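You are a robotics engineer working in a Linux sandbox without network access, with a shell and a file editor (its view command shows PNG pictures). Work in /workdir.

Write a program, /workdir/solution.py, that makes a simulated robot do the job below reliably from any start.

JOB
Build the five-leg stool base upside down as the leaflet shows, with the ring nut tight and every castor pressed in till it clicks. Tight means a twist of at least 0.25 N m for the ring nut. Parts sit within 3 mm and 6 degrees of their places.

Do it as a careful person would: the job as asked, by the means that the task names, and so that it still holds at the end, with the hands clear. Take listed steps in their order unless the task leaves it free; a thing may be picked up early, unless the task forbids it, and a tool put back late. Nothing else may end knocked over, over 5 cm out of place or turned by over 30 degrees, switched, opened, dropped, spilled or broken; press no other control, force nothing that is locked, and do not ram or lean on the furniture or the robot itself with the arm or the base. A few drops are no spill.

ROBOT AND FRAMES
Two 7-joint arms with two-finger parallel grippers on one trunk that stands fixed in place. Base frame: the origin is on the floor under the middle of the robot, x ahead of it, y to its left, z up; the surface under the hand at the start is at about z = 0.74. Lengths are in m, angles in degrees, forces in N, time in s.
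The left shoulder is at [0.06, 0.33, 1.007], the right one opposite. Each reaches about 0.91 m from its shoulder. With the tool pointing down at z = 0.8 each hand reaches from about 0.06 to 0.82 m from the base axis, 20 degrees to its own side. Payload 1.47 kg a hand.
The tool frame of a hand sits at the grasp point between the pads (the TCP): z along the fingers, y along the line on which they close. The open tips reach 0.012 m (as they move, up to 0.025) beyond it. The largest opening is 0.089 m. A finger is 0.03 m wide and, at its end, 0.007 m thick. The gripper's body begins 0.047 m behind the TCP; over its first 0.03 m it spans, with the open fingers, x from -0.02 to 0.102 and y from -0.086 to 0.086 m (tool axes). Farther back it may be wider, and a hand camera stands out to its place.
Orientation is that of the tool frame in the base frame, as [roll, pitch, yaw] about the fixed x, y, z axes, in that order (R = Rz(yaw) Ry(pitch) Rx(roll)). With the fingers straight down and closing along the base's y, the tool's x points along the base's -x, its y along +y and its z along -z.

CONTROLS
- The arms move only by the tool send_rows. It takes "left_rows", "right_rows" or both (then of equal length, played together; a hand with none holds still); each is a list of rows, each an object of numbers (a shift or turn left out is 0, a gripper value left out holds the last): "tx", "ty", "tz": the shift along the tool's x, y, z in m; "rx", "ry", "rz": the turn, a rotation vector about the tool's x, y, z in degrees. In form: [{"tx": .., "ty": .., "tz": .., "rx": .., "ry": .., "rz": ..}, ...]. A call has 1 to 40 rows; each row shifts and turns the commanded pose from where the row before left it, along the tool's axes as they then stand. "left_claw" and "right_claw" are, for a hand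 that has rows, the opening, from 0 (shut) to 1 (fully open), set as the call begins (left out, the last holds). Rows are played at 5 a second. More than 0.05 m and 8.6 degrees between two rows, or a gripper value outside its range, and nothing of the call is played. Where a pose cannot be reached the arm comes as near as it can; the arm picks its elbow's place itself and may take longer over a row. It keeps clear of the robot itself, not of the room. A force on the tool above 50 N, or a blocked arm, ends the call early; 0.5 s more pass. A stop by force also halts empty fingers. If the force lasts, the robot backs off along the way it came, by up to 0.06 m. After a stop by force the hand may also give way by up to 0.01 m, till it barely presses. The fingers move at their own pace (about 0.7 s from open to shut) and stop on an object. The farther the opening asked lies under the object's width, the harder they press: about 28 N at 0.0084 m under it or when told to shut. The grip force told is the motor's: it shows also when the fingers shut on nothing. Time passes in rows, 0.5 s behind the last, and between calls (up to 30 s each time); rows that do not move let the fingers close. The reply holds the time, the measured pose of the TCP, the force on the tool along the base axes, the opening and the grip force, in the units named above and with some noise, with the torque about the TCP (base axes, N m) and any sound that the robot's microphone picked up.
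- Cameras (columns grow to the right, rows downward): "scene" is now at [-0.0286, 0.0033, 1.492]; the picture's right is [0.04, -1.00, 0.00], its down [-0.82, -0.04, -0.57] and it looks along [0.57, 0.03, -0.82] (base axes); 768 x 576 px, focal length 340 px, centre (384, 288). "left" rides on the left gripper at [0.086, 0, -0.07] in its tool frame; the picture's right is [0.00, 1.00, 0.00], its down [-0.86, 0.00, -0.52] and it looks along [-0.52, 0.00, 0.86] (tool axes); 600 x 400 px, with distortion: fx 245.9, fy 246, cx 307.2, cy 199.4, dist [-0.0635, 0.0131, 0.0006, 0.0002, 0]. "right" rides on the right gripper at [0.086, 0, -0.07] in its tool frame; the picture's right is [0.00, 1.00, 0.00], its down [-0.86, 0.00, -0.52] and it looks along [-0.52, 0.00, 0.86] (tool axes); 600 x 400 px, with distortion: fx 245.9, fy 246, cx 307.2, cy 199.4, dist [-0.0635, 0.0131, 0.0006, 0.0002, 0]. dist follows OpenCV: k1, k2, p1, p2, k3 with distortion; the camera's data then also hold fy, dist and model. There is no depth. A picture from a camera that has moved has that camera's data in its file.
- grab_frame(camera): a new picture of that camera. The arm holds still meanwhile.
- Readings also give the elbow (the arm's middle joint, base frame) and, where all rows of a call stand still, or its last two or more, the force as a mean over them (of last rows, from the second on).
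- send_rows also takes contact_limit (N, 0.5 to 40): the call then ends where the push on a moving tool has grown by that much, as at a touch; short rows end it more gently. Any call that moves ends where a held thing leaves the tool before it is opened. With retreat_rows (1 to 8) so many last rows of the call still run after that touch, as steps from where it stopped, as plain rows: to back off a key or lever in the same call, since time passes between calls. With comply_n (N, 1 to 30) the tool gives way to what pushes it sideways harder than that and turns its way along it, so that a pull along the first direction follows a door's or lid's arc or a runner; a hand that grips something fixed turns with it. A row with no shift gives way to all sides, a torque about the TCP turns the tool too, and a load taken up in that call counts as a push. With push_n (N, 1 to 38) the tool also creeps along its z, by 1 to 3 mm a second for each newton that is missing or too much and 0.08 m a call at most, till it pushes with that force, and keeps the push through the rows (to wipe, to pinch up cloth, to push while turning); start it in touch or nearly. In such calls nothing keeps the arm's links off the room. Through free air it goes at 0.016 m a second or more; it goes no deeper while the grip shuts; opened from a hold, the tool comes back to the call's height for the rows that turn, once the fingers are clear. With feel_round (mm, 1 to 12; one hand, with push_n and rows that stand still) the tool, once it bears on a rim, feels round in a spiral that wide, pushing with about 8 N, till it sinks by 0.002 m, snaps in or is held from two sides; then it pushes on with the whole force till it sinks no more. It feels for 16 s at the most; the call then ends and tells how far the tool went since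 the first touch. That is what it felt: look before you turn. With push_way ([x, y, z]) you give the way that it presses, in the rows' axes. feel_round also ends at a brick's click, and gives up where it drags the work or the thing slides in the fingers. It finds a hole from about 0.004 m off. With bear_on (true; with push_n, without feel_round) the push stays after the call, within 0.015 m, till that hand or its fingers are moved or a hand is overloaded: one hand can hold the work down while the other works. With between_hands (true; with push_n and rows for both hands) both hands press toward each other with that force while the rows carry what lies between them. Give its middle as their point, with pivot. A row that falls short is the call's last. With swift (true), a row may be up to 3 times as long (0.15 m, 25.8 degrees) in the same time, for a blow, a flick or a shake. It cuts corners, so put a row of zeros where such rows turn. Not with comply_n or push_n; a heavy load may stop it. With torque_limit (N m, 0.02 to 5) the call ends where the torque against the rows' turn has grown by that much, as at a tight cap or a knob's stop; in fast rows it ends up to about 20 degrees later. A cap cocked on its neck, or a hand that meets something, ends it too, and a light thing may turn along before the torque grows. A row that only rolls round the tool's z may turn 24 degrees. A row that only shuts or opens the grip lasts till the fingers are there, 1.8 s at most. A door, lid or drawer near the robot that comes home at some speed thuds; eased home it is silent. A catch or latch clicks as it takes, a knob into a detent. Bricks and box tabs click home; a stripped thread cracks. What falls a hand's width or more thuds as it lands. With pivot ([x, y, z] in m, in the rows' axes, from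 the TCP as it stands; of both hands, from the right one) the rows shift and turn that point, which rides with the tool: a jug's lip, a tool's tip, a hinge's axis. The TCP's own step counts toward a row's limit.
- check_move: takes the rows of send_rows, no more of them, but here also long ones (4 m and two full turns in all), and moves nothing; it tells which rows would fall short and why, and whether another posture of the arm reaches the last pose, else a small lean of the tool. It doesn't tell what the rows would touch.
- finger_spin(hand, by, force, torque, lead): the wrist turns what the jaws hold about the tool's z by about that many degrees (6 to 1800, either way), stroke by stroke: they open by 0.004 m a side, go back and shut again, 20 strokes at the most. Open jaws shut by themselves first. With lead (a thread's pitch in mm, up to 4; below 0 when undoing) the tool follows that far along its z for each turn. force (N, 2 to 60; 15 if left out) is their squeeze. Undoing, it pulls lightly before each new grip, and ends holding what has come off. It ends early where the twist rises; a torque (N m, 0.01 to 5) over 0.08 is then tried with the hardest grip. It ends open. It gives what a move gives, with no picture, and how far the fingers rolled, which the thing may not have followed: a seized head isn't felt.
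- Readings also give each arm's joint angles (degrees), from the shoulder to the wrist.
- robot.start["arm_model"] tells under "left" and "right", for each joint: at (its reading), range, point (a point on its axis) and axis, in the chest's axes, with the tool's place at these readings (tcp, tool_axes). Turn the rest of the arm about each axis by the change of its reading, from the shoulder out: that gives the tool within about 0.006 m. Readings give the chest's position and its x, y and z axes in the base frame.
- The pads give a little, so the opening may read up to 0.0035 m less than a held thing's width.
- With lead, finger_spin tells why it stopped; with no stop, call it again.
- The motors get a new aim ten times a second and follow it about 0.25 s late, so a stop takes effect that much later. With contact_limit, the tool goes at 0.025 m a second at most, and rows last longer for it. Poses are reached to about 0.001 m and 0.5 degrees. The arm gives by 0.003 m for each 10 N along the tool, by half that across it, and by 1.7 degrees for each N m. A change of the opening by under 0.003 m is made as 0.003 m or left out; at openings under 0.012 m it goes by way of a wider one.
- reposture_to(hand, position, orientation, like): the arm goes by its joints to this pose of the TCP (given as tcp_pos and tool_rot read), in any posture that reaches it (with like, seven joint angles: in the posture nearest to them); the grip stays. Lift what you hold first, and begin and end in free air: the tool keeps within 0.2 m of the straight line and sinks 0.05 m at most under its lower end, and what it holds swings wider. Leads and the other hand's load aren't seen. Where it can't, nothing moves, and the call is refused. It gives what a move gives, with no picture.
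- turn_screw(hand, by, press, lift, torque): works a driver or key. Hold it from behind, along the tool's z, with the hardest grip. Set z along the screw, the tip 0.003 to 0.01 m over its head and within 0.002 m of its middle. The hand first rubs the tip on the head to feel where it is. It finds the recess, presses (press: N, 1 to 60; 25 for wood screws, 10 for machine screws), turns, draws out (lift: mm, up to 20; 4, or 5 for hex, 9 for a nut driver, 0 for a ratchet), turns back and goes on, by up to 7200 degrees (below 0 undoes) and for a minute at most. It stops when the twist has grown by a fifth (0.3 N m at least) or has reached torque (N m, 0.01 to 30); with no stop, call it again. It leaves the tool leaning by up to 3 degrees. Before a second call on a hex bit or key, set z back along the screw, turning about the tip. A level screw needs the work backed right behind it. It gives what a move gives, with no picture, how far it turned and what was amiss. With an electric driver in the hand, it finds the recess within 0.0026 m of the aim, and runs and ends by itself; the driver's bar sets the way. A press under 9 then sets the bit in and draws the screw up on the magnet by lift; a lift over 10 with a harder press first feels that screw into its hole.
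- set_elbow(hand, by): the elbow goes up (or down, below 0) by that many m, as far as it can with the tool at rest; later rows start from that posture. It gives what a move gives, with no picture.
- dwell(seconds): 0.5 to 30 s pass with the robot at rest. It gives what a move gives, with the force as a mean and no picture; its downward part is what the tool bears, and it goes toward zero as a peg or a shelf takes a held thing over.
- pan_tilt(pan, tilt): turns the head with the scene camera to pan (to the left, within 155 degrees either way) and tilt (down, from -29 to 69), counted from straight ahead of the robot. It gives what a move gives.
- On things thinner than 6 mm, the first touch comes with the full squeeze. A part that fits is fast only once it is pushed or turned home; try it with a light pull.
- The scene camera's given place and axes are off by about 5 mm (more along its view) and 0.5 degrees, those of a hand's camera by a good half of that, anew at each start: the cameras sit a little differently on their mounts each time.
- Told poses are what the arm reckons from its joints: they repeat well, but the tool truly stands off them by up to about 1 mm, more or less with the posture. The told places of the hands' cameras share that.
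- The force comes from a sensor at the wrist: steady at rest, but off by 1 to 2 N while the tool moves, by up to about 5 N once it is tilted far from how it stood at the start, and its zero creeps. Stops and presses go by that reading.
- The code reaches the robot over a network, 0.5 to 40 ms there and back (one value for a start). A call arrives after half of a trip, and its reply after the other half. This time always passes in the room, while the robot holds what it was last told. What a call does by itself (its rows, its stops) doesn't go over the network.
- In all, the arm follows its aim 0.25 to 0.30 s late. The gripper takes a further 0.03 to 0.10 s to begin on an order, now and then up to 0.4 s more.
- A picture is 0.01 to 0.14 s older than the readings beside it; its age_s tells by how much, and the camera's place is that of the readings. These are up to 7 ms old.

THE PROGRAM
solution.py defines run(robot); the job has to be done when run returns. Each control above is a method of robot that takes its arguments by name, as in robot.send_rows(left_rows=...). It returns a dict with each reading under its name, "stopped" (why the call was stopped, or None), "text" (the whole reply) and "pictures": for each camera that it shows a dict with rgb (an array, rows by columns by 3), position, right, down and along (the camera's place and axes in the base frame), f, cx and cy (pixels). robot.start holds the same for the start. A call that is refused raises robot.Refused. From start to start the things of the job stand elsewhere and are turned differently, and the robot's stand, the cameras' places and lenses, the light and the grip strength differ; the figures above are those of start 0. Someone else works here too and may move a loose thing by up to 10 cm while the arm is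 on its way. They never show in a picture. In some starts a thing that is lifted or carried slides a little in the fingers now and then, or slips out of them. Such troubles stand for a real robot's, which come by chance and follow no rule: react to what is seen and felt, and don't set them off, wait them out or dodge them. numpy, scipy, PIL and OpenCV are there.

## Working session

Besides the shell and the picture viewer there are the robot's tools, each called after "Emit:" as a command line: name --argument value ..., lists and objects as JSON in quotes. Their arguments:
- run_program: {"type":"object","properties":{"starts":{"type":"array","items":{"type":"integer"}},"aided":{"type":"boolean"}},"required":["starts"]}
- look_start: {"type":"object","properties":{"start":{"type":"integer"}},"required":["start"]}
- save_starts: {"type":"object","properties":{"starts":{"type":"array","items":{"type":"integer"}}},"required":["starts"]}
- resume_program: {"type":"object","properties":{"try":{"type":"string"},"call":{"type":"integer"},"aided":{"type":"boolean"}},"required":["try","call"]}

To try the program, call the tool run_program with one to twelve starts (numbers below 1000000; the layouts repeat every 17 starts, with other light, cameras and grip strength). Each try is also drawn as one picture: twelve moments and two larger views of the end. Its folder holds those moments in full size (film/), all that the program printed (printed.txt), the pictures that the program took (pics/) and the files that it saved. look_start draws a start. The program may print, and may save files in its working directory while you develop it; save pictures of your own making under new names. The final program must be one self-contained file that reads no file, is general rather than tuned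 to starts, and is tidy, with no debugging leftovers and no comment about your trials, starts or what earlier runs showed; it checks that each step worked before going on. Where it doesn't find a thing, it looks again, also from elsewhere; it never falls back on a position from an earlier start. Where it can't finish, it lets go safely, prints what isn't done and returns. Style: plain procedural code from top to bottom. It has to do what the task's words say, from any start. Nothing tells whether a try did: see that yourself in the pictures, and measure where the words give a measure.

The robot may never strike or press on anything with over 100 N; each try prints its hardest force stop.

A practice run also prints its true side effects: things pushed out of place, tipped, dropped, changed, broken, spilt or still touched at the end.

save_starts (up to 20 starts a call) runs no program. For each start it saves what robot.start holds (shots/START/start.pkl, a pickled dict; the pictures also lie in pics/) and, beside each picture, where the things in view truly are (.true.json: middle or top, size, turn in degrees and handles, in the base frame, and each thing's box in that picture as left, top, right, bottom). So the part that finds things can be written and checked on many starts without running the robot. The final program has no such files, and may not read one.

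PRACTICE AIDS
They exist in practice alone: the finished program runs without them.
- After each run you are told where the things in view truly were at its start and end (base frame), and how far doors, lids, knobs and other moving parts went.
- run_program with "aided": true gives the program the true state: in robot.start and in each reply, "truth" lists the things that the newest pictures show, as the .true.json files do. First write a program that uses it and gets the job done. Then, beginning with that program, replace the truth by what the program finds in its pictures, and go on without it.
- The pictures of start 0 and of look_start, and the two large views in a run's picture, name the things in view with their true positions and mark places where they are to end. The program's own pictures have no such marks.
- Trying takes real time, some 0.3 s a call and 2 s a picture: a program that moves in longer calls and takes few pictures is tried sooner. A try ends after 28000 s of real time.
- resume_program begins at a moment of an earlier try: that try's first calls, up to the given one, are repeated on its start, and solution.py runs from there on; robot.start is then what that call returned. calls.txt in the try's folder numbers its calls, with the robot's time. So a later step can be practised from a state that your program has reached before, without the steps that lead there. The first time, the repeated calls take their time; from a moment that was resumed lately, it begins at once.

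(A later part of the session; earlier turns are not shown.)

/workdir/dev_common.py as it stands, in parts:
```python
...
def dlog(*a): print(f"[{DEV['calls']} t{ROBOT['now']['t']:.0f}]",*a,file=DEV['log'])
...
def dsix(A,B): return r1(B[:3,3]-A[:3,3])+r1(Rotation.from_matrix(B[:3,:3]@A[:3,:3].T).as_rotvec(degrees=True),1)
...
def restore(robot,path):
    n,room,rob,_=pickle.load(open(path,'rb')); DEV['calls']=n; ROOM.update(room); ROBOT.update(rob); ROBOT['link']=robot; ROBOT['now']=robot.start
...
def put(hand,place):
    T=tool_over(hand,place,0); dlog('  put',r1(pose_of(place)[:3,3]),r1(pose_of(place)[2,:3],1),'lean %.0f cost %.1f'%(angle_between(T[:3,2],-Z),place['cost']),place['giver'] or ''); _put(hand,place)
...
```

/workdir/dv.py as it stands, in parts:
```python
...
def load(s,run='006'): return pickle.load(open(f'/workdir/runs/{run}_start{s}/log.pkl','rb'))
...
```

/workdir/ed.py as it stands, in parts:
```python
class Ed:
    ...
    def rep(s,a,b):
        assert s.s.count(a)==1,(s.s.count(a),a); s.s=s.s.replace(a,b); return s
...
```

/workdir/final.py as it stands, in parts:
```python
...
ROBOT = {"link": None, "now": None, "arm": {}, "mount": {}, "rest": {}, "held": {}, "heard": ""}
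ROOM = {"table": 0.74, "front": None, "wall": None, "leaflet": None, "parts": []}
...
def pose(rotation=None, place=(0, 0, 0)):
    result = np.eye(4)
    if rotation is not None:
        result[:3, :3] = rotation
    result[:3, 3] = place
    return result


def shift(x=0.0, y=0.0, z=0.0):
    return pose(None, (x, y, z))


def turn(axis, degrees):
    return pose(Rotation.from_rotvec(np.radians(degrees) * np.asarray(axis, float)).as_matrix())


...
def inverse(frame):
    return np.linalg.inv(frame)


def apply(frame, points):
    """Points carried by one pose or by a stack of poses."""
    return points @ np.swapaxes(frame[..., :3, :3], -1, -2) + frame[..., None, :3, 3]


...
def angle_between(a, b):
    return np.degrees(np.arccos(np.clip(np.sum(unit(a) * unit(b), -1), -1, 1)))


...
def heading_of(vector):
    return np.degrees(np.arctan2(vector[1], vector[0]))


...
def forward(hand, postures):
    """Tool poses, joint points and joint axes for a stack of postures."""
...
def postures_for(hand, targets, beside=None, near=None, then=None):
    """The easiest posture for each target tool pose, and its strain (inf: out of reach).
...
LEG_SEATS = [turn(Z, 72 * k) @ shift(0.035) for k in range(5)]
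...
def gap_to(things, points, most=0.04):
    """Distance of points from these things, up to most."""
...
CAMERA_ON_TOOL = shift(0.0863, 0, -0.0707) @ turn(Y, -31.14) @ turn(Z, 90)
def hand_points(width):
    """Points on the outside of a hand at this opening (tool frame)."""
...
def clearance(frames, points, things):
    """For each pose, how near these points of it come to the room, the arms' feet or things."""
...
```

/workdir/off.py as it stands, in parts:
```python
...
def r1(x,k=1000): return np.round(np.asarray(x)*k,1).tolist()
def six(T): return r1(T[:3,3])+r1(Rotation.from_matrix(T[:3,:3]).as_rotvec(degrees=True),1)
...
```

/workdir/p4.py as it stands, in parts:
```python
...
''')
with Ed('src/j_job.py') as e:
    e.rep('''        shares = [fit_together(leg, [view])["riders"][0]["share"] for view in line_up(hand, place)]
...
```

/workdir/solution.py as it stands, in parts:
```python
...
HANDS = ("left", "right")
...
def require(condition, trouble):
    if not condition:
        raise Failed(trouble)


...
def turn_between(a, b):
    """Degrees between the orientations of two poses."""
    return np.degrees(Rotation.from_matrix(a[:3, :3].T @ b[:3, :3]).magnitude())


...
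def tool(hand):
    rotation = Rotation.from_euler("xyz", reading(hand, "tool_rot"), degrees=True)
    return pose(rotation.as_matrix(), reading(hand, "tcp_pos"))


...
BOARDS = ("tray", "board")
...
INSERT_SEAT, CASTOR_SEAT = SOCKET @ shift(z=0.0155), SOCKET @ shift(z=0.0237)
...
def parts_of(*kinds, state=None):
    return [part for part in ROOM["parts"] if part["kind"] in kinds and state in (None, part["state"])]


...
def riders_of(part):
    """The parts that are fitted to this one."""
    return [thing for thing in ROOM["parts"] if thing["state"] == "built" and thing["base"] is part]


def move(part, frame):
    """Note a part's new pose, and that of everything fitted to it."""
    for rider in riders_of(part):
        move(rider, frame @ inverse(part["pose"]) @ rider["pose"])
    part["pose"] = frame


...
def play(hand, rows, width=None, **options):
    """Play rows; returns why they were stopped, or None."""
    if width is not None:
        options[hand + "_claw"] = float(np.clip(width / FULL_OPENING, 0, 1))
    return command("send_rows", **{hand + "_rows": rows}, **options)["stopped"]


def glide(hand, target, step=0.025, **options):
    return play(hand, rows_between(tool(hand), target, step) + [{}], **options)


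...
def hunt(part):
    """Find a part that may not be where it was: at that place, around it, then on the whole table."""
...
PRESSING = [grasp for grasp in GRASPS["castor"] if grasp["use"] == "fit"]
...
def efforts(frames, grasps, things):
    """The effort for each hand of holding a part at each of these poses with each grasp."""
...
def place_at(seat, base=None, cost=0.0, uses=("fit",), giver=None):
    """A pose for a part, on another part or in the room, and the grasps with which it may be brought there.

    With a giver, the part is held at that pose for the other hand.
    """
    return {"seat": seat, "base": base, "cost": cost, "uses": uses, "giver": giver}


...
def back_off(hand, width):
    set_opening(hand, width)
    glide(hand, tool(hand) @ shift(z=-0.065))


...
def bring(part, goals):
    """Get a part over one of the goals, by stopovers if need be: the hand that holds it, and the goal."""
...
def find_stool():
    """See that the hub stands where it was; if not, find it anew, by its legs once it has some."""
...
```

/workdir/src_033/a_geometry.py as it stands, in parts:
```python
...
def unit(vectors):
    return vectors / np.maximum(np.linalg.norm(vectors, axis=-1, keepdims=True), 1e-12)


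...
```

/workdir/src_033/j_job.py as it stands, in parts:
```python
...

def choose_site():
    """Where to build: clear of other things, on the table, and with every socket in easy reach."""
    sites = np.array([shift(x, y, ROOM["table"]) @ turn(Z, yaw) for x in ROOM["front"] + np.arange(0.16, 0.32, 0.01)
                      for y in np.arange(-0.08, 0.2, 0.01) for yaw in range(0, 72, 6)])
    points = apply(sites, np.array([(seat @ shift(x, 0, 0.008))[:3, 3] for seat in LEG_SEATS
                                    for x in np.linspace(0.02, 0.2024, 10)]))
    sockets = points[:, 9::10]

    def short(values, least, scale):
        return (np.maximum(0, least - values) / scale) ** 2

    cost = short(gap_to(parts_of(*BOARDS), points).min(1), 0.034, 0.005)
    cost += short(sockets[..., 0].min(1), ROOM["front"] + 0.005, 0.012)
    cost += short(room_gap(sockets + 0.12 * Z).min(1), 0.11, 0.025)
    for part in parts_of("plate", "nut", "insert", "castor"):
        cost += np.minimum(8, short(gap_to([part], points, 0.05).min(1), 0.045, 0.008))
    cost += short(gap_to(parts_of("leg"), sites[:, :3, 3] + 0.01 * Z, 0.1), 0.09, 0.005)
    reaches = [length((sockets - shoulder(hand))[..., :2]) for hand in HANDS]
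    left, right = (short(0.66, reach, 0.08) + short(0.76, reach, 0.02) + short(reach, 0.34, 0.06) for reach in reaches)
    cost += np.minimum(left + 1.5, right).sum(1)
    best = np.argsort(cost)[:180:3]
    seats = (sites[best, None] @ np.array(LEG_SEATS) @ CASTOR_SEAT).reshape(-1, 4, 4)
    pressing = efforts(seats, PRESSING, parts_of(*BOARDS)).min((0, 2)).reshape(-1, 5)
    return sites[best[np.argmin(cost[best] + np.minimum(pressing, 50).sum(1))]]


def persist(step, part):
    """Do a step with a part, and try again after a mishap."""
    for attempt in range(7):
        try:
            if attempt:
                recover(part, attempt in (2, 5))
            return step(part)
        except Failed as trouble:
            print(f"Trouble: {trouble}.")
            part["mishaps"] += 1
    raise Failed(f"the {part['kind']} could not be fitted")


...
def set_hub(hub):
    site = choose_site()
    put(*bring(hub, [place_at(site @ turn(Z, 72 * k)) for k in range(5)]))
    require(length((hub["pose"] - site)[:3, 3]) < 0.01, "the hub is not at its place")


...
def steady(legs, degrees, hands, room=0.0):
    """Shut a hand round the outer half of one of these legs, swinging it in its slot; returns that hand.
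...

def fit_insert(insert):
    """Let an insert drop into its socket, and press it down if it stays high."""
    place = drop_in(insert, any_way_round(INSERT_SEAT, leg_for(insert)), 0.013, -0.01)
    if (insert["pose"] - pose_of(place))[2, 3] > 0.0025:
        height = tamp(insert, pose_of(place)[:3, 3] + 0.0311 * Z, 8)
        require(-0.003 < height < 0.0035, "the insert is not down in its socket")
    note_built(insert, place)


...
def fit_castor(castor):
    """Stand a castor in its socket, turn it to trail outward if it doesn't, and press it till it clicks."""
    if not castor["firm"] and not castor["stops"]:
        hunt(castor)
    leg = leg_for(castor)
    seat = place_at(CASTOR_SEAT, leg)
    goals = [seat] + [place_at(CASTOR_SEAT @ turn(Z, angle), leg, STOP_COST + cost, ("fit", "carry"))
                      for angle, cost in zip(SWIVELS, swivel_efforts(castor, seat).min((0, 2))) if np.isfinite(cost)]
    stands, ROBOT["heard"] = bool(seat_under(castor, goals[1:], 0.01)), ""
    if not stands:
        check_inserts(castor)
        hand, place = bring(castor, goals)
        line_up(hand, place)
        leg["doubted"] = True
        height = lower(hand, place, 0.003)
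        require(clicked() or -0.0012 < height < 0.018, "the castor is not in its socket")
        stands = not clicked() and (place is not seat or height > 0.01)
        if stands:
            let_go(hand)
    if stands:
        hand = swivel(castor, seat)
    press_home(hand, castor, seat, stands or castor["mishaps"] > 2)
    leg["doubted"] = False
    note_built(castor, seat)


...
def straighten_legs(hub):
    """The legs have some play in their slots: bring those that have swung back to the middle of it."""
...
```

```bash
cd /workdir && cat > t54.py <<'EOF'
from off import *
src=open('src/j_job.py').read()
body=src[src.index('def choose_site'):src.index('def persist')]
body=body.replace('    return sites[best[','    print("  feasible",np.isfinite(pressing).all(1).sum(),"of",len(best))\n    for k in np.argsort(cost[best] + np.minimum(pressing, 50).sum(1))[:4]: print("  ",sites[best[k]][:2,3].round(3),round(heading_of(sites[best[k]][:3,0])),round(cost[best[k]],1),pressing[k].round(1))\n    return sites[best[')
exec(body)
for path in sys.argv[1:]:
    n,room,rob,now=pickle.load(open(glob.glob(f'runs/{path}/ck_*set_hub.pkl')[0],'rb')); ROOM.update(room); ROBOT.update(rob); ROBOT['now']=now
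    f=ROOM['front']
    for df in (0,0.01,-0.01) if len(sys.argv)<4 else (0,):
        ROOM['front']=f+df; print(path,'front',round(ROOM['front'],3),'leaflet',six(ROOM['leaflet'])); t=time.process_time(); choose_site(); print('   cpu',round(time.process_time()-t))
EOF
export OMP_NUM_THREADS=1; (python t54.py 027_start165 > /tmp/a.txt 2>&1 &); python t54.py 028_start182; sleep 3; cat /tmp/a.txt; sed -n 60,100p runs/033_start199/calls.txt | tr '\n' ';'
```

```text
028_start182 front 0.378 leaflet [916.3, -65.3, 745.3, 1.3, 30.9, -6.0]
  feasible 44 of 60
   [ 0.608 -0.   ] 36 7.0 [1.1 0.4 0.4 0.4 1. ]
   [0.558 0.07 ] 0 8.3 [1.1 0.4 0.4 0.4 0.4]
   [0.608 0.04 ] 30 7.7 [1.  0.4 0.4 0.4 1.2]
   [0.608 0.03 ] 30 7.8 [1.1 0.4 0.4 0.4 1.1]
   cpu 2
028_start182 front 0.388 leaflet [916.3, -65.3, 745.3, 1.3, 30.9, -6.0]
  feasible 34 of 60
   [0.568 0.07 ] 0 9.8 [1.2 0.4 0.4 0.4 0.4]
   [ 0.618 -0.   ] 36 8.7 [1.4 0.4 0.4 0.4 1.4]
   [ 0.608 -0.   ] 36 9.4 [1.1 0.4 0.4 0.4 1. ]
   [0.568 0.06 ] 0 10.5 [1.2 0.4 0.4 0.4 0.4]
   cpu 2
028_start182 front 0.368 leaflet [916.3, -65.3, 745.3, 1.3, 30.9, -6.0]
  feasible 55 of 60
   [ 0.608 -0.   ] 36 5.9 [1.1 0.4 0.4 0.4 1. ]
   [0.598 0.01 ] 36 6.2 [1.  0.4 0.4 0.4 1. ]
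   [0.598 0.02 ] 36 6.4 [1.  0.4 0.4 0.4 1. ]
   [0.548 0.07 ] 0 7.2 [1.1 0.4 0.4 0.4 0.4]
   cpu 2
027_start165 front 0.375 leaflet [913.2, -66.9, 739.9, 0.9, 29.7, -3.5]
  feasible 46 of 60
   [ 0.605 -0.   ] 36 6.5 [1.  0.4 0.4 0.4 1. ]
   [0.605 0.02 ] 36 7.0 [1.  0.4 0.4 0.4 1.2]
   [0.605 0.05 ] 30 7.2 [1.  0.4 0.4 0.4 1.2]
   [0.565 0.06 ] 0 8.2 [1.1 0.4 0.4 0.4 0.4]
   cpu 2
027_start165 front 0.385 leaflet [913.2, -66.9, 739.9, 0.9, 29.7, -3.5]
  feasible 38 of 60
   [ 0.615 -0.   ] 36 7.9 [1.3 0.4 0.4 0.4 1.2]
   [0.605 0.01 ] 36 9.1 [1.  0.4 0.4 0.4 1.1]
   [0.605 0.05 ] 30 9.4 [1.  0.4 0.4 0.4 1.2]
   [0.605 0.05 ] 24 9.7 [1.1 0.4 0.4 0.4 1. ]
   cpu 2
027_start165 front 0.365 leaflet [913.2, -66.9, 739.9, 0.9, 29.7, -3.5]
  feasible 55 of 60
   [ 0.605 -0.   ] 36 5.5 [1.  0.4 0.4 0.4 1. ]
   [0.595 0.01 ] 42 5.9 [0.7 0.4 0.4 0.4 1.1]
   [0.555 0.06 ] 0 6.7 [1.1 0.4 0.4 0.4 0.4]
   [0.595 0.02 ] 36 6.2 [1.  0.4 0.4 0.4 1. ]
   cpu 3
60 75.2 s send_rows;61 75.2 s grab_frame;62 78.6 s reposture_to;63 81.5 s reposture_to;64 82.2 s send_rows;65 82.2 s grab_frame;66 83.1 s reposture_to;67 86.1 s reposture_to;68 86.8 s send_rows;69 86.8 s grab_frame;70 90.5 s reposture_to;71 91.7 s reposture_to;72 92.4 s send_rows;73 92.4 s grab_frame;74 93.9 s reposture_to;75 94.6 s send_rows;76 94.6 s grab_frame;77 97.6 s reposture_to;78 99.1 s send_rows;79 99.1 s grab_frame;80 100.8 s reposture_to;81 101.5 s send_rows;82 101.5 s grab_frame;83 103.8 s reposture_to;84 104.5 s send_rows;85 104.5 s grab_frame;86 106.8 s reposture_to;87 108.7 s reposture_to;88 109.5 s send_rows;89 109.5 s grab_frame;90 113.0 s reposture_to;91 113.7 s send_rows;92 113.7 s grab_frame;93 115.3 s reposture_to;94 116.1 s send_rows;95 116.1 s grab_frame;96 118.8 s reposture_to;97 119.6 s send_rows;98 119.6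 s grab_frame;99 121.9 s reposture_to;100 122.6 s send_rows;
```

View /workdir/runs/033_start199/film.png

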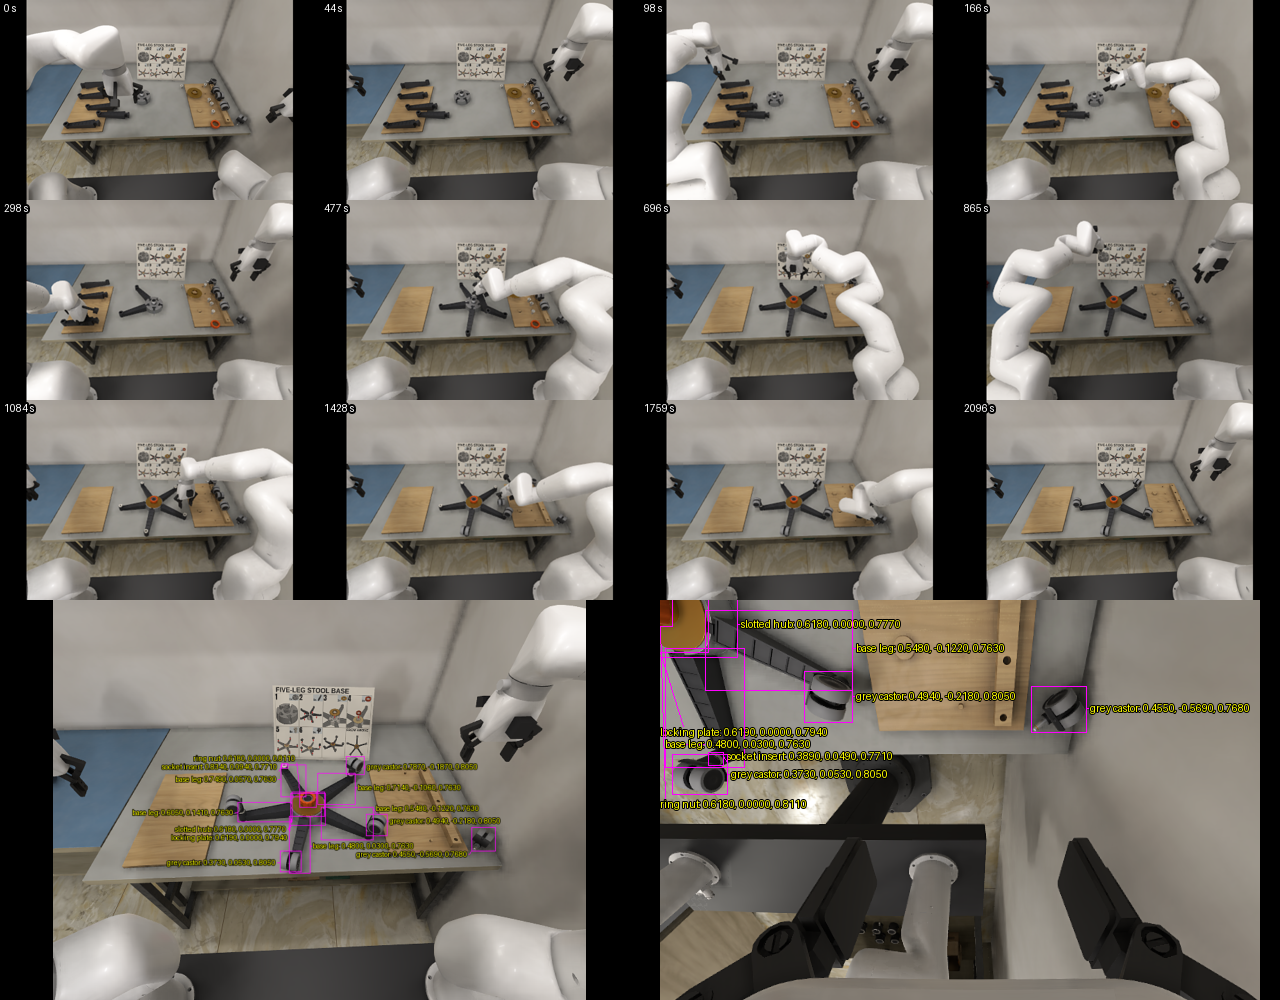

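```bash
cd /workdir && python - <<'EOF'
import cv2, numpy as np, glob
ims=[]
for f in ['04_298s','05_477s','06_696s','11_2096s']:
    im=cv2.imread(f'runs/033_start199/film/{f}.png'); h,w=im.shape[:2]
    c=im[int(.36*h):int(.72*h),int(.33*w):int(.67*w)]; c=cv2.resize(c,(460,365),interpolation=cv2.INTER_CUBIC); cv2.putText(c,f,(5,20),0,.6,(0,255,255),2); ims.append(c)
cv2.imwrite('/tmp/f.png',np.hstack(ims))
EOF
python - <<'EOF'
import json,glob,numpy as np
for f in sorted(glob.glob('/workdir/runs/033_start199/pics/*.json'),key=lambda s:int(s.split('/')[-1].split('_')[0])):
    n=int(f.split('/')[-1].split('_')[0])
    if 120<n<330:
        j=json.load(open(f)); p=np.array(j['position']); a=np.array(j['along']); hit=p+a*(0.76-p[2])/a[2]
        print(f.split('/')[-1][:-5],hit[:2].round(2).tolist(),round(p[2],2),end=' | ')
EOF
```

```text
123_right [0.52, -0.43] 1.07 | 126_right [0.59, -0.04] 1.1 | 129_scene [0.65, -0.03] 1.5 | 133_left [0.68, 0.14] 0.97 | 136_left [0.68, 0.14] 0.99 | 139_left [0.68, 0.14] 0.97 | 143_left [0.68, 0.14] 0.98 | 147_right [0.68, 0.14] 0.99 | 151_right [0.68, 0.14] 0.96 | 155_right [0.68, 0.14] 0.96 | 160_right [0.68, 0.14] 0.97 | 166_left [0.71, 0.16] 0.96 | 175_left [0.59, -0.01] 0.94 | 182_left [0.58, -0.02] 0.95 | 186_left [0.53, 0.26] 0.92 | 195_left [0.7, 0.07] 0.92 | 198_left [0.69, 0.06] 0.9 | 201_left [0.69, 0.06] 0.9 | 207_left [0.7, 0.07] 0.92 | 211_left [0.6, 0.35] 0.94 | 220_left [0.57, 0.11] 0.92 | 223_left [0.58, 0.1] 0.89 | 229_left [0.57, 0.11] 0.92 | 233_left [0.46, 0.44] 0.94 | 243_left [0.49, 0.0] 0.92 | 246_left [0.51, 0.0] 0.9 | 251_left [0.49, 0.0] 0.92 | 256_left [0.71, 0.45] 0.94 | 266_left [0.57, -0.11] 0.92 | 269_left [0.57, -0.1] 0.89 | 272_left [0.58, -0.1] 0.89 | 277_left [0.57, -0.11] 0.92 | 283_left [0.82, 0.54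] 0.95 | 291_left [0.6, -0.01] 1.01 | 295_left [0.61, 0.0] 1.04 | 298_left [0.61, 0.01] 1.01 | 301_left [0.84, 0.48] 1.07 | 304_left [0.85, 0.48] 1.03 | 307_left [0.84, 0.49] 1.03 | 312_left [0.83, 0.51] 0.93 | 321_left [0.44, 0.12] 0.91 | 329_left [0.45, 0.16] 1.04 | 
```

View /tmp/f.png

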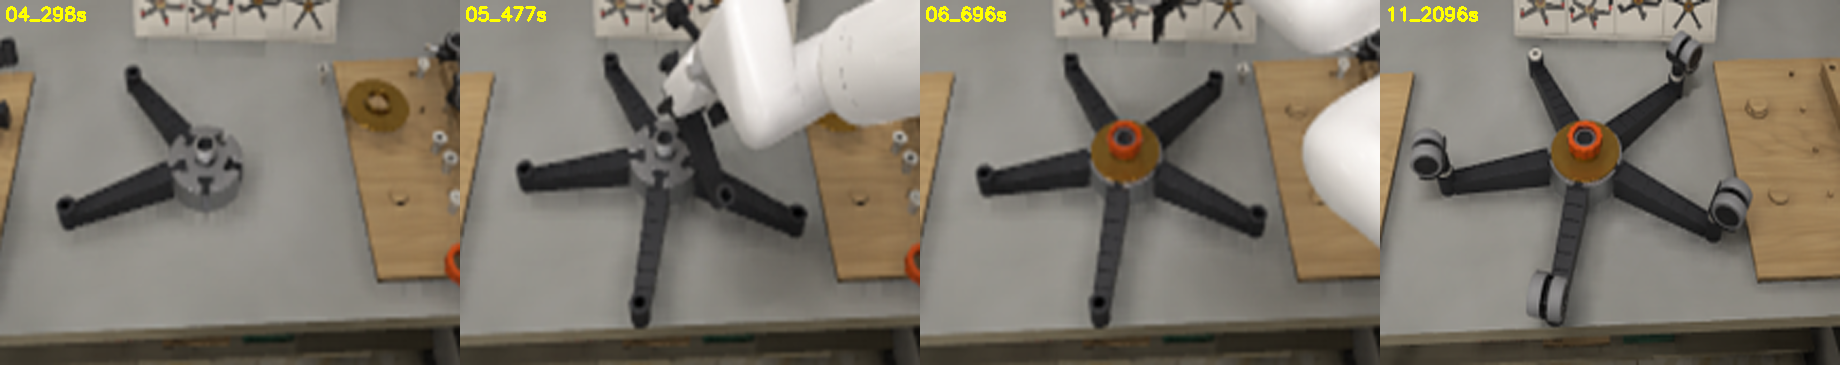

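```bash
cd /workdir && sed -n 277,352p runs/033_start199/calls.txt | awk '{printf "%s %s %s; ",$1,$2,substr($4,1,4)}'; ls runs/033_start199/pics/*.png | sed 's/.*\///' | sort -n | awk -F_ '$1>270 && $1<360' | tr '\n' ' '; python - <<'EOF'
import cv2, numpy as np, glob, json
fs=[f for f in sorted(glob.glob('/workdir/runs/033_start199/pics/*.png'),key=lambda s:int(s.split('/')[-1].split('_')[0])) if 275<int(f.split('/')[-1].split('_')[0])<362]
ims=[]
for f in fs:
    j=json.load(open(f[:-3]+'json')); im=cv2.imread(f); p=np.array(j['position']); R=np.array([j['right'],j['down'],j['along']])
    def px(X):
        l=R@(X-p); x,y=l[:2]/max(l[2],.01); r2=min(x*x+y*y,3); g=1-0.0635*r2+0.0131*r2*r2; return (int(x*g*j['f']+j['cx']),int(y*g*j['f']+j['cy'])) if l[2]>.02 else None
    for k in range(5):
        a=np.radians(36+72*k); q=px(np.array([0.608+0.2374*np.cos(a),0.2374*np.sin(a),0.78]))
        if q: cv2.circle(im,q,7,(0,0,255),2)
    q=px(np.array([0.608,0,0.815]))
    if q: cv2.circle(im,q,7,(0,255,0),2)
    cv2.putText(im,f.split('/')[-1],(5,25),0,.9,(0,255,255),2); ims.append(cv2.resize(im,(420,280)))
ims+= [np.zeros_like(ims[0])]*(-len(ims)%4)
cv2.imwrite('/tmp/f.png',np.vstack([np.hstack(ims[k:k+4]) for k in range(0,len(ims),4)]))
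EOF
```

```text
277 415.2 send; 278 417.2 send; 279 418.8 send; 280 419.9 send; 281 423.5 repo; 282 424.4 repo; 283 425.1 send; 284 425.1 grab; 285 427.9 send; 286 429.9 send; 287 431.4 send; 288 432.4 send; 289 435.1 repo; 290 435.9 send; 291 435.9 grab; 292 438.2 repo; 293 438.9 send; 294 438.9 grab; 295 441.2 repo; 296 441.9 send; 297 441.9 grab; 298 446.9 repo; 299 448.5 send; 300 452.1 repo; 301 452.9 send; 302 452.9 grab; 303 454.0 send; 304 456.6 send; 305 457.9 send; 306 459.4 send; 307 460.6 send; 308 464.2 repo; 309 467.2 repo; 310 467.9 send; 311 467.9 grab; 312 473.2 repo; 313 474.0 send; 314 474.0 grab; 315 476.3 repo; 316 477.0 send; 317 477.0 grab; 318 479.7 repo; 319 482.8 repo; 320 483.8 send; 321 484.6 send; 322 484.6 grab; 323 486.0 send; 324 486.7 send; 325 486.7 grab; 326 489.8 send; 327 491.2 send; 328 492.5 send; 329 493.2 send; 330 493.2 grab; 331 495.2 send; 332 499.6 repo; 333 500.3 send; 334 500.3 grab; 335 501.5 send; 336 504.1 send; 337 505.4 send; 338 506.9 send; 339 508.1 send; 340 512.1 repo; 341 512.9 send; 342 512.9 grab; 343 515.5 send; 344 516.2 send; 345 516.2 grab; 346 517.4 send; 347 518.1 send; 348 518.1 grab; 349 521.1 send; 350 522.4 send; 351 523.8 send; 352 524.5 send; 272_left.png 277_left.png 283_left.png 291_left.png 295_left.png 298_left.png 301_left.png 304_left.png 307_left.png 312_left.png 321_left.png 329_left.png 332_left.png 335_left.png 341_right.png 350_right.png 353_right.png 357_right.png 
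```

View /tmp/f.png

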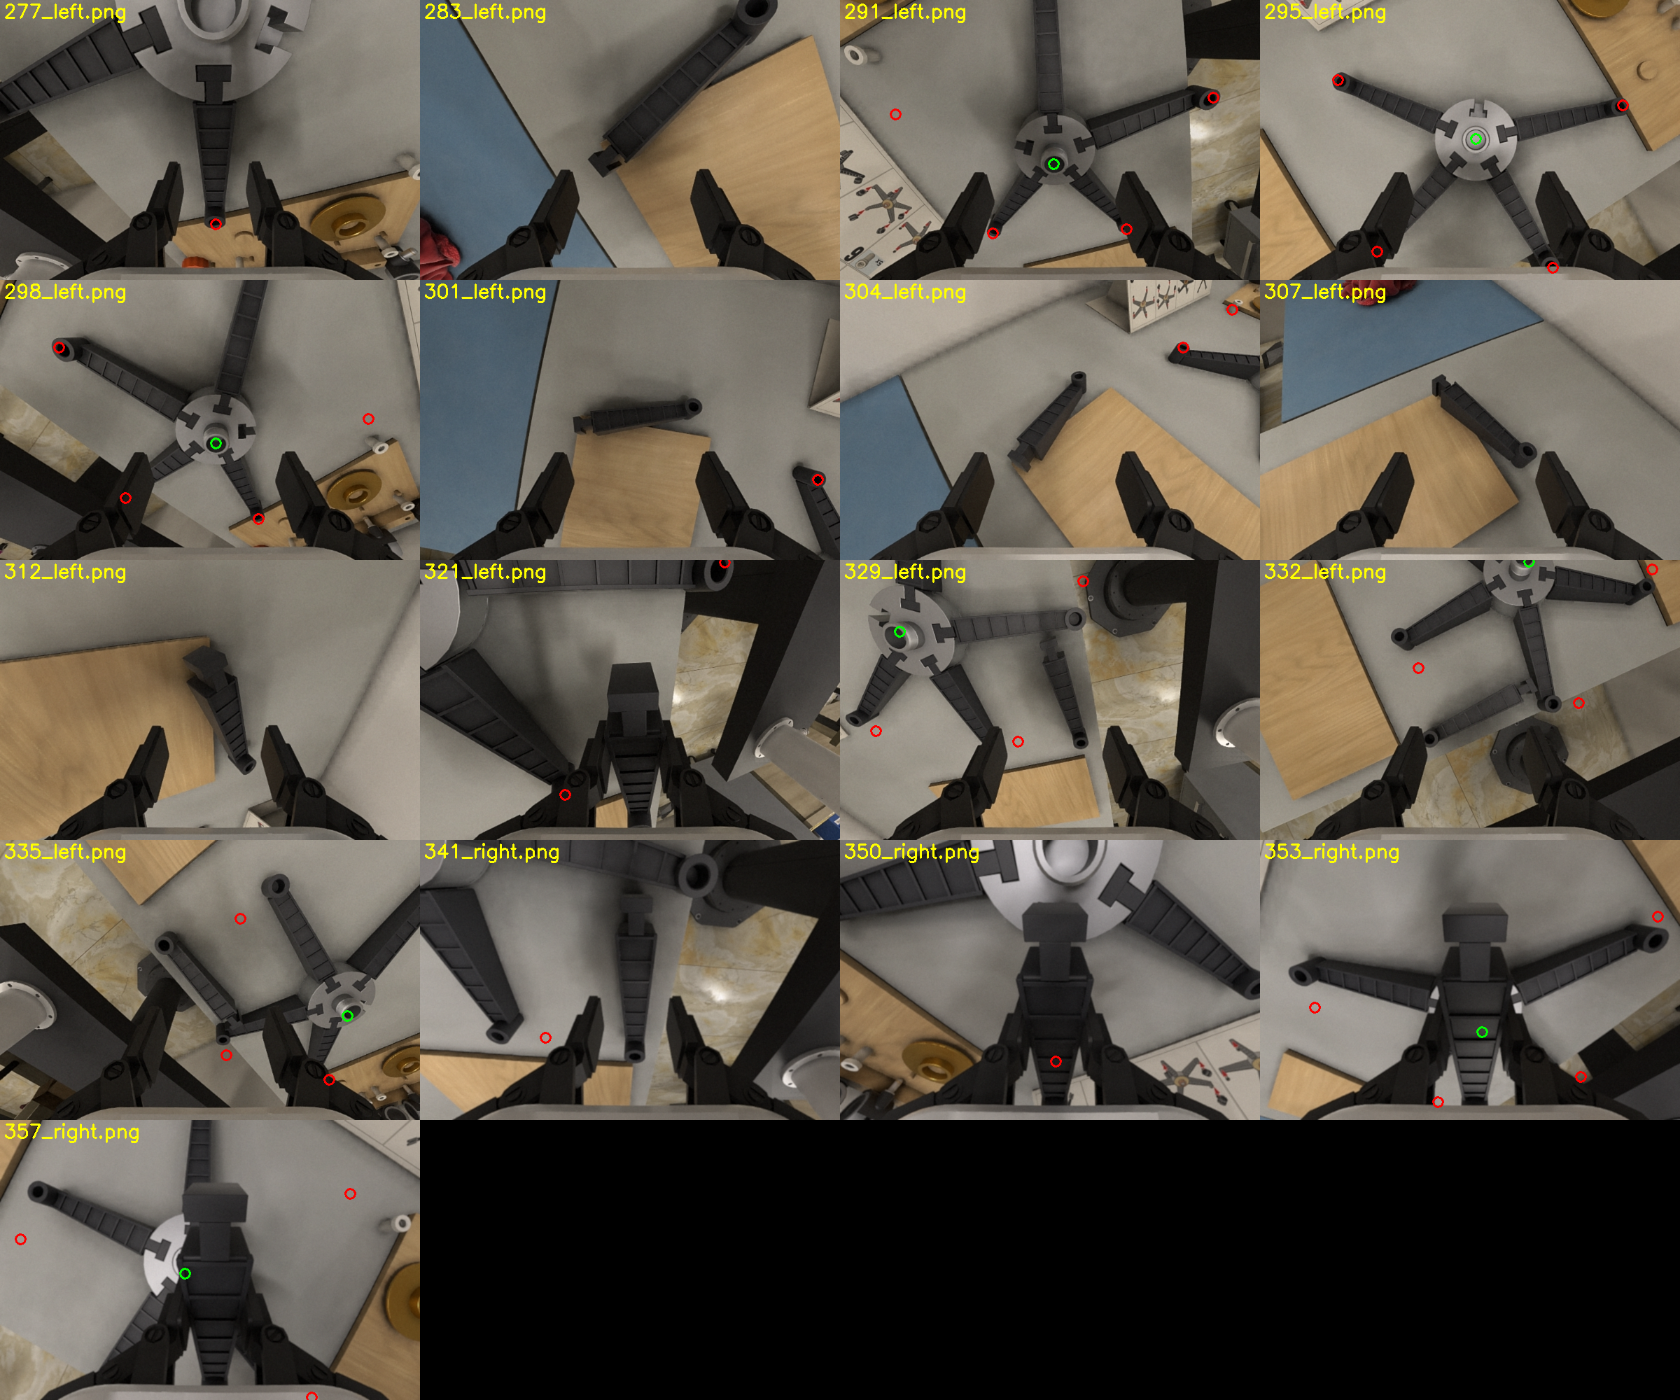

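```bash
cd /workdir && cat > t55.py <<'EOF'
from off import *
import json
n,room,rob,now=pickle.load(open('runs/028_start182/ck_0244fit_plate.pkl','rb')); ROOM.update(room); ROBOT.update(rob); ROBOT['now']=now
def tl(n):
    j=json.load(open(f'runs/033_start199/pics/{n}.json')); return pose(Rotation.from_matrix(np.array([j['right'],j['down'],j['along']]).T).as_matrix(),j['position'])@inverse(CAMERA_ON_TOOL)
legs=[{'kind':'leg','pose':shift(.608,0,.74)@turn(Z,36)@s} for s in LEG_SEATS[:4]]
T=tl('321_left'); E=tl('329_left')
print(T[:3,3].round(3),T[:3,2].round(2),T[:3,0].round(2),'lean',angle_between(T[:3,2],-Z)); print(E[:3,3].round(3),E[:3,2].round(2),E[:3,0].round(2))
for w in (0.035,0.07,0.085):
    print(w,[round(1000*clearance((shift(z=-d)@T)[None],hand_points(w),legs)[0]) for d in (0,.03,.045,.055)], [r1(gap_to([l],apply(shift(z=-.055)@T,hand_points(w))).min()) for l in legs])
B=shift(z=-.05)@T@shift(z=-.065)
q0=postures_for('left',B[None])[0][0]; q1=postures_for('left',E[None],None,q0)[0][0]
print(np.degrees(q0).round(),np.degrees(q1).round())
Ts=forward('left',np.linspace(q0,q1,10))[0]; print(r1(Ts[:,:3,3])); print(r1(clearance(Ts,hand_points(.075),legs)))
EOF
OMP_NUM_THREADS=1 python t55.py
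```

```text
[0.471 0.113 0.846] [-0.34 -0.   -0.94] [ 0. -1. -0.] lean 20.14019674897685
[0.434 0.11  0.96 ] [-0.02 -0.08 -1.  ] [-0.23 -0.97  0.09]
0.035 [22, 22, 22, 20] [40.0, 25.5, 40.0, 40.0]
0.07 [22, 22, 22, 14] [40.0, 14.5, 40.0, 40.0]
0.085 [22, 22, 22, 14] [40.0, 14.2, 40.0, 40.0]
[ 23.  24.   0. 102.   8.  73. -71.] [ 28.  -7.   0. 126.   6.  60. -78.]
[[493.6, 112.6, 857.5], [488.8, 111.1, 871.2], [483.4, 109.9, 884.3], [477.5, 109.1, 896.9], [471.2, 108.5, 909.0], [464.4, 108.2, 920.4], [457.3, 108.2, 931.2], [449.9, 108.5, 941.3], [442.2, 109.0, 950.8], [434.4, 109.8, 959.6]]
[22.0, 22.0, 22.0, 22.0, 22.0, 22.0, 22.0, 22.0, 22.0, 22.0]
```

```bash
cd /workdir && cp solution.py solution_033.py && python - <<'EOF'
from ed import Ed
with Ed('src/j_job.py') as e:
    e.rep('''    site = choose_site()
    put(*bring(hub, [place_at(site @ turn(Z, 72 * k)) for k in range(5)]))
''','''    site = choose_site()
    hub["sites"] = [site @ turn(Z, 72 * k) for k in range(5)]
    put(*bring(hub, [place_at(frame) for frame in hub["sites"]]))
''')
    e.rep('''def fit_insert(insert):
    """Let an insert drop into its socket, and press it down if it stays high."""
''','''def keep_in_reach(hub):
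    """Where the stool has been pushed so far that an open socket is out of reach, slide it back by a leg."""
    for _ in range(3):
        seats = [leg["pose"] @ CASTOR_SEAT for leg in parts_of("leg") if len(riders_of(leg)) < 2]
        if np.isfinite(efforts(seats, PRESSING, parts_of(*BOARDS)).min((0, 2))).all():
            return
        site = min(hub["sites"], key=lambda site: turn_between(site, hub["pose"]))
        hand = steady(parts_of("leg"), 0, HANDS)
        stopped = glide(hand, site @ inverse(hub["pose"]) @ tool(hand), step=0.003, contact_limit=20)
        require(not stopped, "the stool does not slide back")
        move(hub, site)
        back_off(hand, 0.055)
        find_stool()
        straighten_legs(hub)


def fit_insert(insert):
    """Let an insert drop into its socket, and press it down if it stays high."""
    keep_in_reach(parts_of("hub")[0])
''')
    e.rep('''    if not castor["firm"] and not castor["stops"]:
        hunt(castor)
''','''    keep_in_reach(parts_of("hub")[0])
    if not castor["firm"] and not castor["stops"]:
        hunt(castor)
''')
EOF
cat > exp7.py <<'EOF'
SRC='/workdir/src'
exec(open('/workdir/dev_common.py').read())
def run(robot):
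  try:
    restore(robot, '/workdir/runs/021_start66/ck_0524fit_insert.pkl')
    for p in ROOM['parts']: p.update(doubted=False, mishaps=0)
    hub=parts_of('hub')[0]; home=hub['pose']; hub['sites']=[home@turn(Z,72*k) for k in range(5)]
    keep_in_reach(hub); dlog('no trigger at home')
    away=shift(0.02)@home@turn(Z,-13)
    hand = steady(parts_of("leg"), 0, HANDS)
    glide(hand, away @ inverse(hub["pose"]) @ tool(hand), step=0.003, contact_limit=20)
    move(hub, away); back_off(hand, 0.055); find_stool()
    print('displaced', dsix(home,hub['pose']))
    keep_in_reach(hub)
    print('back', dsix(home,hub['pose']))
  except Exception: dlog(traceback.format_exc()); print(traceback.format_exc()[-600:])
EOF
cp exp7.py solution.py
```

```text
(no output)
```

Emit:
resume_program --try "021_start66" --call 523

```text
start 66: the program ran to its end; ended at 1007 s after 114 calls; force stops 0; side effects: none; picture: runs/034_start66/film.png
truly, at the start (base frame, m): slotted hub middle [0.607, 0.085, 0.777], turned -157.0 degrees; locking plate middle [0.725, -0.272, 0.768], turned -90.0 degrees; base leg middle [0.461, 0.482, 0.775], turned 76.0 degrees; socket insert middle [0.467, -0.358, 0.767], turned -90.0 degrees; base leg middle [0.534, 0.431, 0.775], turned 89.0 degrees; socket insert middle [0.551, -0.358, 0.767], turned -90.0 degrees; base leg middle [0.618, 0.431, 0.775], turned 89.0 degrees; socket insert middle [0.507, -0.364, 0.767], turned -35.0 degrees; base leg middle [0.702, 0.43, 0.775], turned 89.0 degrees; socket insert middle [0.672, -0.373, 0.767], turned -41.0 degrees; base leg middle [0.786, 0.429, 0.775], turned 89.0 degrees; socket insert middle [0.814, -0.22, 0.767], turned -50.0 degrees; ring nut middle [0.64, -0.166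, 0.749], turned 15.0 degrees; grey castor middle [0.471, -0.428, 0.796], turned 0.0 degrees; grey castor middle [0.555, -0.428, 0.796], turned 0.0 degrees; grey castor middle [0.639, -0.428, 0.796], turned 0.0 degrees
truly, at the end (base frame, m): slotted hub middle [0.613, 0.04, 0.777], turned 81.0 degrees; locking plate middle [0.614, 0.04, 0.794], turned -24.0 degrees; base leg middle [0.592, 0.18, 0.763], turned 99.0 degrees; socket insert middle [0.779, -0.126, 0.771], turned -149.0 degrees; base leg middle [0.74, 0.103, 0.763], turned 27.0 degrees; socket insert middle [0.577, 0.271, 0.771], turned 85.0 degrees; base leg middle [0.549, -0.086, 0.763], turned -118.0 degrees; socket insert middle [0.517, -0.273, 0.767], turned 15.0 degrees; base leg middle [0.473, 0.061, 0.763], turned 171.0 degrees; socket insert middle [0.823, 0.145, 0.771], turned -137.0 degrees; base leg middle [0.713, -0.061, 0.763], turned -45.0 degrees; socket insert middle [0.814, -0.22, 0.767], turned -50.0 degrees; ring nut middle [0.613, 0.04, 0.811], turned 110.0 degrees; grey castor middle [0.471, -0.428, 0.796], turned 0.0 degrees; grey castor middle [0.555, -0.428, 0.796], turned 0.0 degrees; grey castor middle [0.639, -0.428, 0.796], turned 0.0 degrees
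displaced [16.4, 0.5, -0.1, -0.0, -0.0, -10.9]
back [6.3, -1.6, -0.3, 0.0, -0.0, -2.8]
```

```bash
cd /workdir && cp solution_033.py solution.py; cut -c1-190 runs/034_start66/dev.txt
```

```text
[524 t839] no trigger at home
[524 t839] STEADY real 0 cpu 2
[529 t847]     see leg True [0.67] [1.1, -1.5, 0.0, -0.0, 0.0, -0.2]
[531 t851]        left {'contact_limit': 5} F [-0.5, 0.0, -0.1] w 57.0 z 774.9 Tz -0.01 
[533 t857]        left {'contact_limit': 20} F [-10.0, -1.2, 5.1] w 28.9 z 775.2 Tz 0.06 
[535 t860] FIND_STOOL real 36 cpu 2
[544 t870]     see hub True [0.6] [-3.6, 0.5, -0.1, -0.0, -0.0, 2.1]
[544 t870] STEADY real 52 cpu 3
[549 t880]     see leg True [0.62] [1.3, -0.3, 0.0, 0.0, -0.0, -1.1]
[551 t884]        right {'contact_limit': 5} F [-0.1, -0.7, -0.1] w 56.2 z 775.5 Tz -0.01 
[553 t889]        right {'contact_limit': 20} F [8.2, 1.0, 0.2] w 28.9 z 776.7 Tz 0.19 
[555 t892] FIND_STOOL real 88 cpu 4
[565 t904]     see hub True [0.58] [6.4, -1.4, -0.1, 0.0, -0.0, -2.3]
[565 t904] STRAIGHTEN_LEGS hub real 105 cpu 5
[577 t919]     see hub True [0.6] [-0.1, 0.1, -0.1, 0.0, -0.0, -0.6]
[577 t919]     stool [-2.2, -2.4, -2.4, 2.0, -2.3] [0.59, 0.64, 0.57, 0.48, 0.52, 0.63, 0.48]
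[577 t919] STEADY real 127 cpu 8
[582 t929]     see leg True [0.61] [-0.5, 1.7, 0.0, -0.0, -0.0, 0.3]
[584 t933]        right {'contact_limit': 5} F [-0.1, -0.9, 0.0] w 58.1 z 773.3 Tz -0.01 
[587 t937] STEADY real 149 cpu 8
[592 t944]     see leg True [0.5] [-3.2, -0.1, 0.0, 0.0, -0.0, -0.1]
[594 t947]        left {'contact_limit': 5} F [-0.6, -0.1, -0.2] w 58.1 z 774.5 Tz -0.04 
[597 t952] STEADY real 169 cpu 8
[601 t956]     see leg True [0.69] [-1.3, -2.2, 0.0, 0.0, 0.0, -0.2]
[603 t960]        left {'contact_limit': 5} F [-0.8, -0.1, 0.0] w 58.1 z 774.6 Tz -0.01 
[606 t964] STEADY real 186 cpu 9
[610 t968]     see leg True [0.67] [0.1, -0.9, 0.0, 0.0, 0.0, 0.2]
[612 t972]        left {'contact_limit': 5} F [-0.6, -0.1, 0.0] w 58.1 z 773.7 Tz -0.01 
[615 t977] STEADY real 202 cpu 9
[620 t984]     see leg True [0.43, 0.31, 0.4, 0.42, 0.48] [-1.8, 3.2, 0.0, -0.0, -0.0, 0.4]
[622 t988]        right {'contact_limit': 5} F [-0.3, -0.6, 0.0] w 58.1 z 774.6 Tz 0.0 
[638 t1007]     see hub True [0.61] [0.1, -0.3, -0.1, 0.0, -0.0, 0.1]
[638 t1007]     stool [-0.2, -0.5, -0.3, 0.3, 0.1] [0.59, 0.64, 0.56, 0.53, 0.55, 0.65, 0.52]
```

```bash
cd /workdir && grep -n -A3 "^def unit" src/a_geometry.py && python - <<'EOF'
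from ed import Ed
with Ed('src/j_job.py') as e:
    e.rep('''    """Where the stool has been pushed so far that an open socket is out of reach, slide it back by a leg."""
''','''    """Where the stool has been pushed so far that an open socket is out of reach, slide it back by a leg.

    The hand goes a little past the site, to take up the leg's play.
    """
''')
    e.rep('''        hand = steady(parts_of("leg"), 0, HANDS)
        stopped = glide(hand, site @ inverse(hub["pose"]) @ tool(hand), step=0.003, contact_limit=20)
''','''        way = inverse(site) @ hub["pose"]
        past = site @ shift(*-0.004 * unit(way[:3, 3])[:2]) @ turn(Z, -2.3 * np.sign(way[1, 0]))
        hand = steady(parts_of("leg"), 0, HANDS)
        stopped = glide(hand, past @ inverse(hub["pose"]) @ tool(hand), step=0.003, contact_limit=20)
''')
EOF
cp exp7.py solution.py
```

```text
69:def unit(vectors):
70-    return vectors / np.maximum(np.linalg.norm(vectors, axis=-1, keepdims=True), 1e-12)
71-
72-
```

Emit:
resume_program --try "021_start66" --call 523

```text
start 66: the program ran to its end; ended at 1010 s after 114 calls; force stops 0; side effects: none; picture: runs/035_start66/film.png
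truly, at the start (base frame, m): slotted hub middle [0.607, 0.085, 0.777], turned -157.0 degrees; locking plate middle [0.725, -0.272, 0.768], turned -90.0 degrees; base leg middle [0.461, 0.482, 0.775], turned 76.0 degrees; socket insert middle [0.467, -0.358, 0.767], turned -90.0 degrees; base leg middle [0.534, 0.431, 0.775], turned 89.0 degrees; socket insert middle [0.551, -0.358, 0.767], turned -90.0 degrees; base leg middle [0.618, 0.431, 0.775], turned 89.0 degrees; socket insert middle [0.507, -0.364, 0.767], turned -35.0 degrees; base leg middle [0.702, 0.43, 0.775], turned 89.0 degrees; socket insert middle [0.672, -0.373, 0.767], turned -41.0 degrees; base leg middle [0.786, 0.429, 0.775], turned 89.0 degrees; socket insert middle [0.814, -0.22, 0.767], turned -50.0 degrees; ring nut middle [0.64, -0.166, 0.749], turned 15.0 degrees; grey castor middle [0.471, -0.428, 0.796], turned 0.0 degrees; grey castor middle [0.555, -0.428, 0.796], turned 0.0 degrees; grey castor middle [0.639, -0.428, 0.796], turned 0.0 degrees
truly, at the end (base frame, m): slotted hub middle [0.619, 0.037, 0.777], turned 82.0 degrees; locking plate middle [0.62, 0.037, 0.794], turned -24.0 degrees; base leg middle [0.596, 0.176, 0.763], turned 100.0 degrees; socket insert middle [0.787, -0.127, 0.771], turned -150.0 degrees; base leg middle [0.745, 0.102, 0.763], turned 27.0 degrees; socket insert middle [0.58, 0.268, 0.771], turned 84.0 degrees; base leg middle [0.556, -0.09, 0.763], turned -116.0 degrees; socket insert middle [0.517, -0.273, 0.767], turned 15.0 degrees; base leg middle [0.479, 0.057, 0.763], turned 172.0 degrees; socket insert middle [0.828, 0.145, 0.771], turned -137.0 degrees; base leg middle [0.721, -0.062, 0.763], turned -44.0 degrees; socket insert middle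 [0.814, -0.22, 0.767], turned -50.0 degrees; ring nut middle [0.619, 0.037, 0.811], turned 111.0 degrees; grey castor middle [0.471, -0.428, 0.796], turned 0.0 degrees; grey castor middle [0.555, -0.428, 0.796], turned 0.0 degrees; grey castor middle [0.639, -0.428, 0.796], turned 0.0 degrees
displaced [15.8, 1.1, -0.1, -0.0, -0.0, -10.5]
back [12.4, -4.3, -0.3, 0.0, -0.0, -2.2]
```

```bash
cd /workdir && cp solution_033.py solution.py; cut -c1-190 runs/035_start66/dev.txt | head -24
```

```text
[524 t839] no trigger at home
[524 t839] STEADY real 0 cpu 2
[529 t846]     see leg True [0.68] [0.9, -1.5, 0.0, -0.0, 0.0, -0.2]
[531 t850]        left {'contact_limit': 5} F [-0.6, -0.2, -0.1] w 57.0 z 775.2 Tz -0.02 
[533 t856]        left {'contact_limit': 20} F [-9.5, -1.1, 3.7] w 28.9 z 775.5 Tz -0.06 
[535 t859] FIND_STOOL real 39 cpu 3
[544 t869]     see hub True [0.61] [-4.2, 1.1, -0.1, -0.0, -0.0, 2.5]
[544 t869] STEADY real 55 cpu 4
[549 t877]     see leg True [0.67] [0.8, 2.5, 0.0, 0.0, -0.0, 3.3]
[551 t881]        right {'contact_limit': 5} F [0.1, -0.4, 0.1] w 56.2 z 774.6 Tz -0.02 
[553 t886]        right {'contact_limit': 20} F [5.1, 4.5, 0.1] w 29.2 z 774.9 Tz -1.09 
[555 t889] FIND_STOOL real 92 cpu 5
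[565 t901]     see hub True [0.51] [12.4, -4.4, -0.1, 0.0, -0.0, -1.5]
[565 t901] STRAIGHTEN_LEGS hub real 109 cpu 6
[577 t916]     see hub True [0.6] [0.0, 0.3, -0.1, -0.0, -0.0, -0.7]
[577 t916]     stool [2.6, -2.5, -2.4, -2.4, -2.4] [0.59, 0.64, 0.53, 0.48, 0.51, 0.65, 0.47]
[577 t916] STEADY real 129 cpu 9
[582 t928]     see leg True [0.56] [0.1, 3.5, 0.0, -0.0, 0.0, 0.4]
[584 t932]        right {'contact_limit': 5} F [-0.4, -0.7, 0.1] w 55.1 z 773.4 Tz -0.01 
[587 t937] STEADY real 147 cpu 9
[592 t945]     see leg True [0.63] [-3.5, 0.0, 0.0, 0.0, -0.0, -0.1]
[594 t949]        left {'contact_limit': 5} F [-0.3, 0.1, -0.2] w 58.1 z 772.8 Tz -0.04 
[597 t953] STEADY real 163 cpu 10
[601 t957]     see leg True [0.7] [-0.9, -2.2, 0.0, 0.0, 0.0, -0.2]
```

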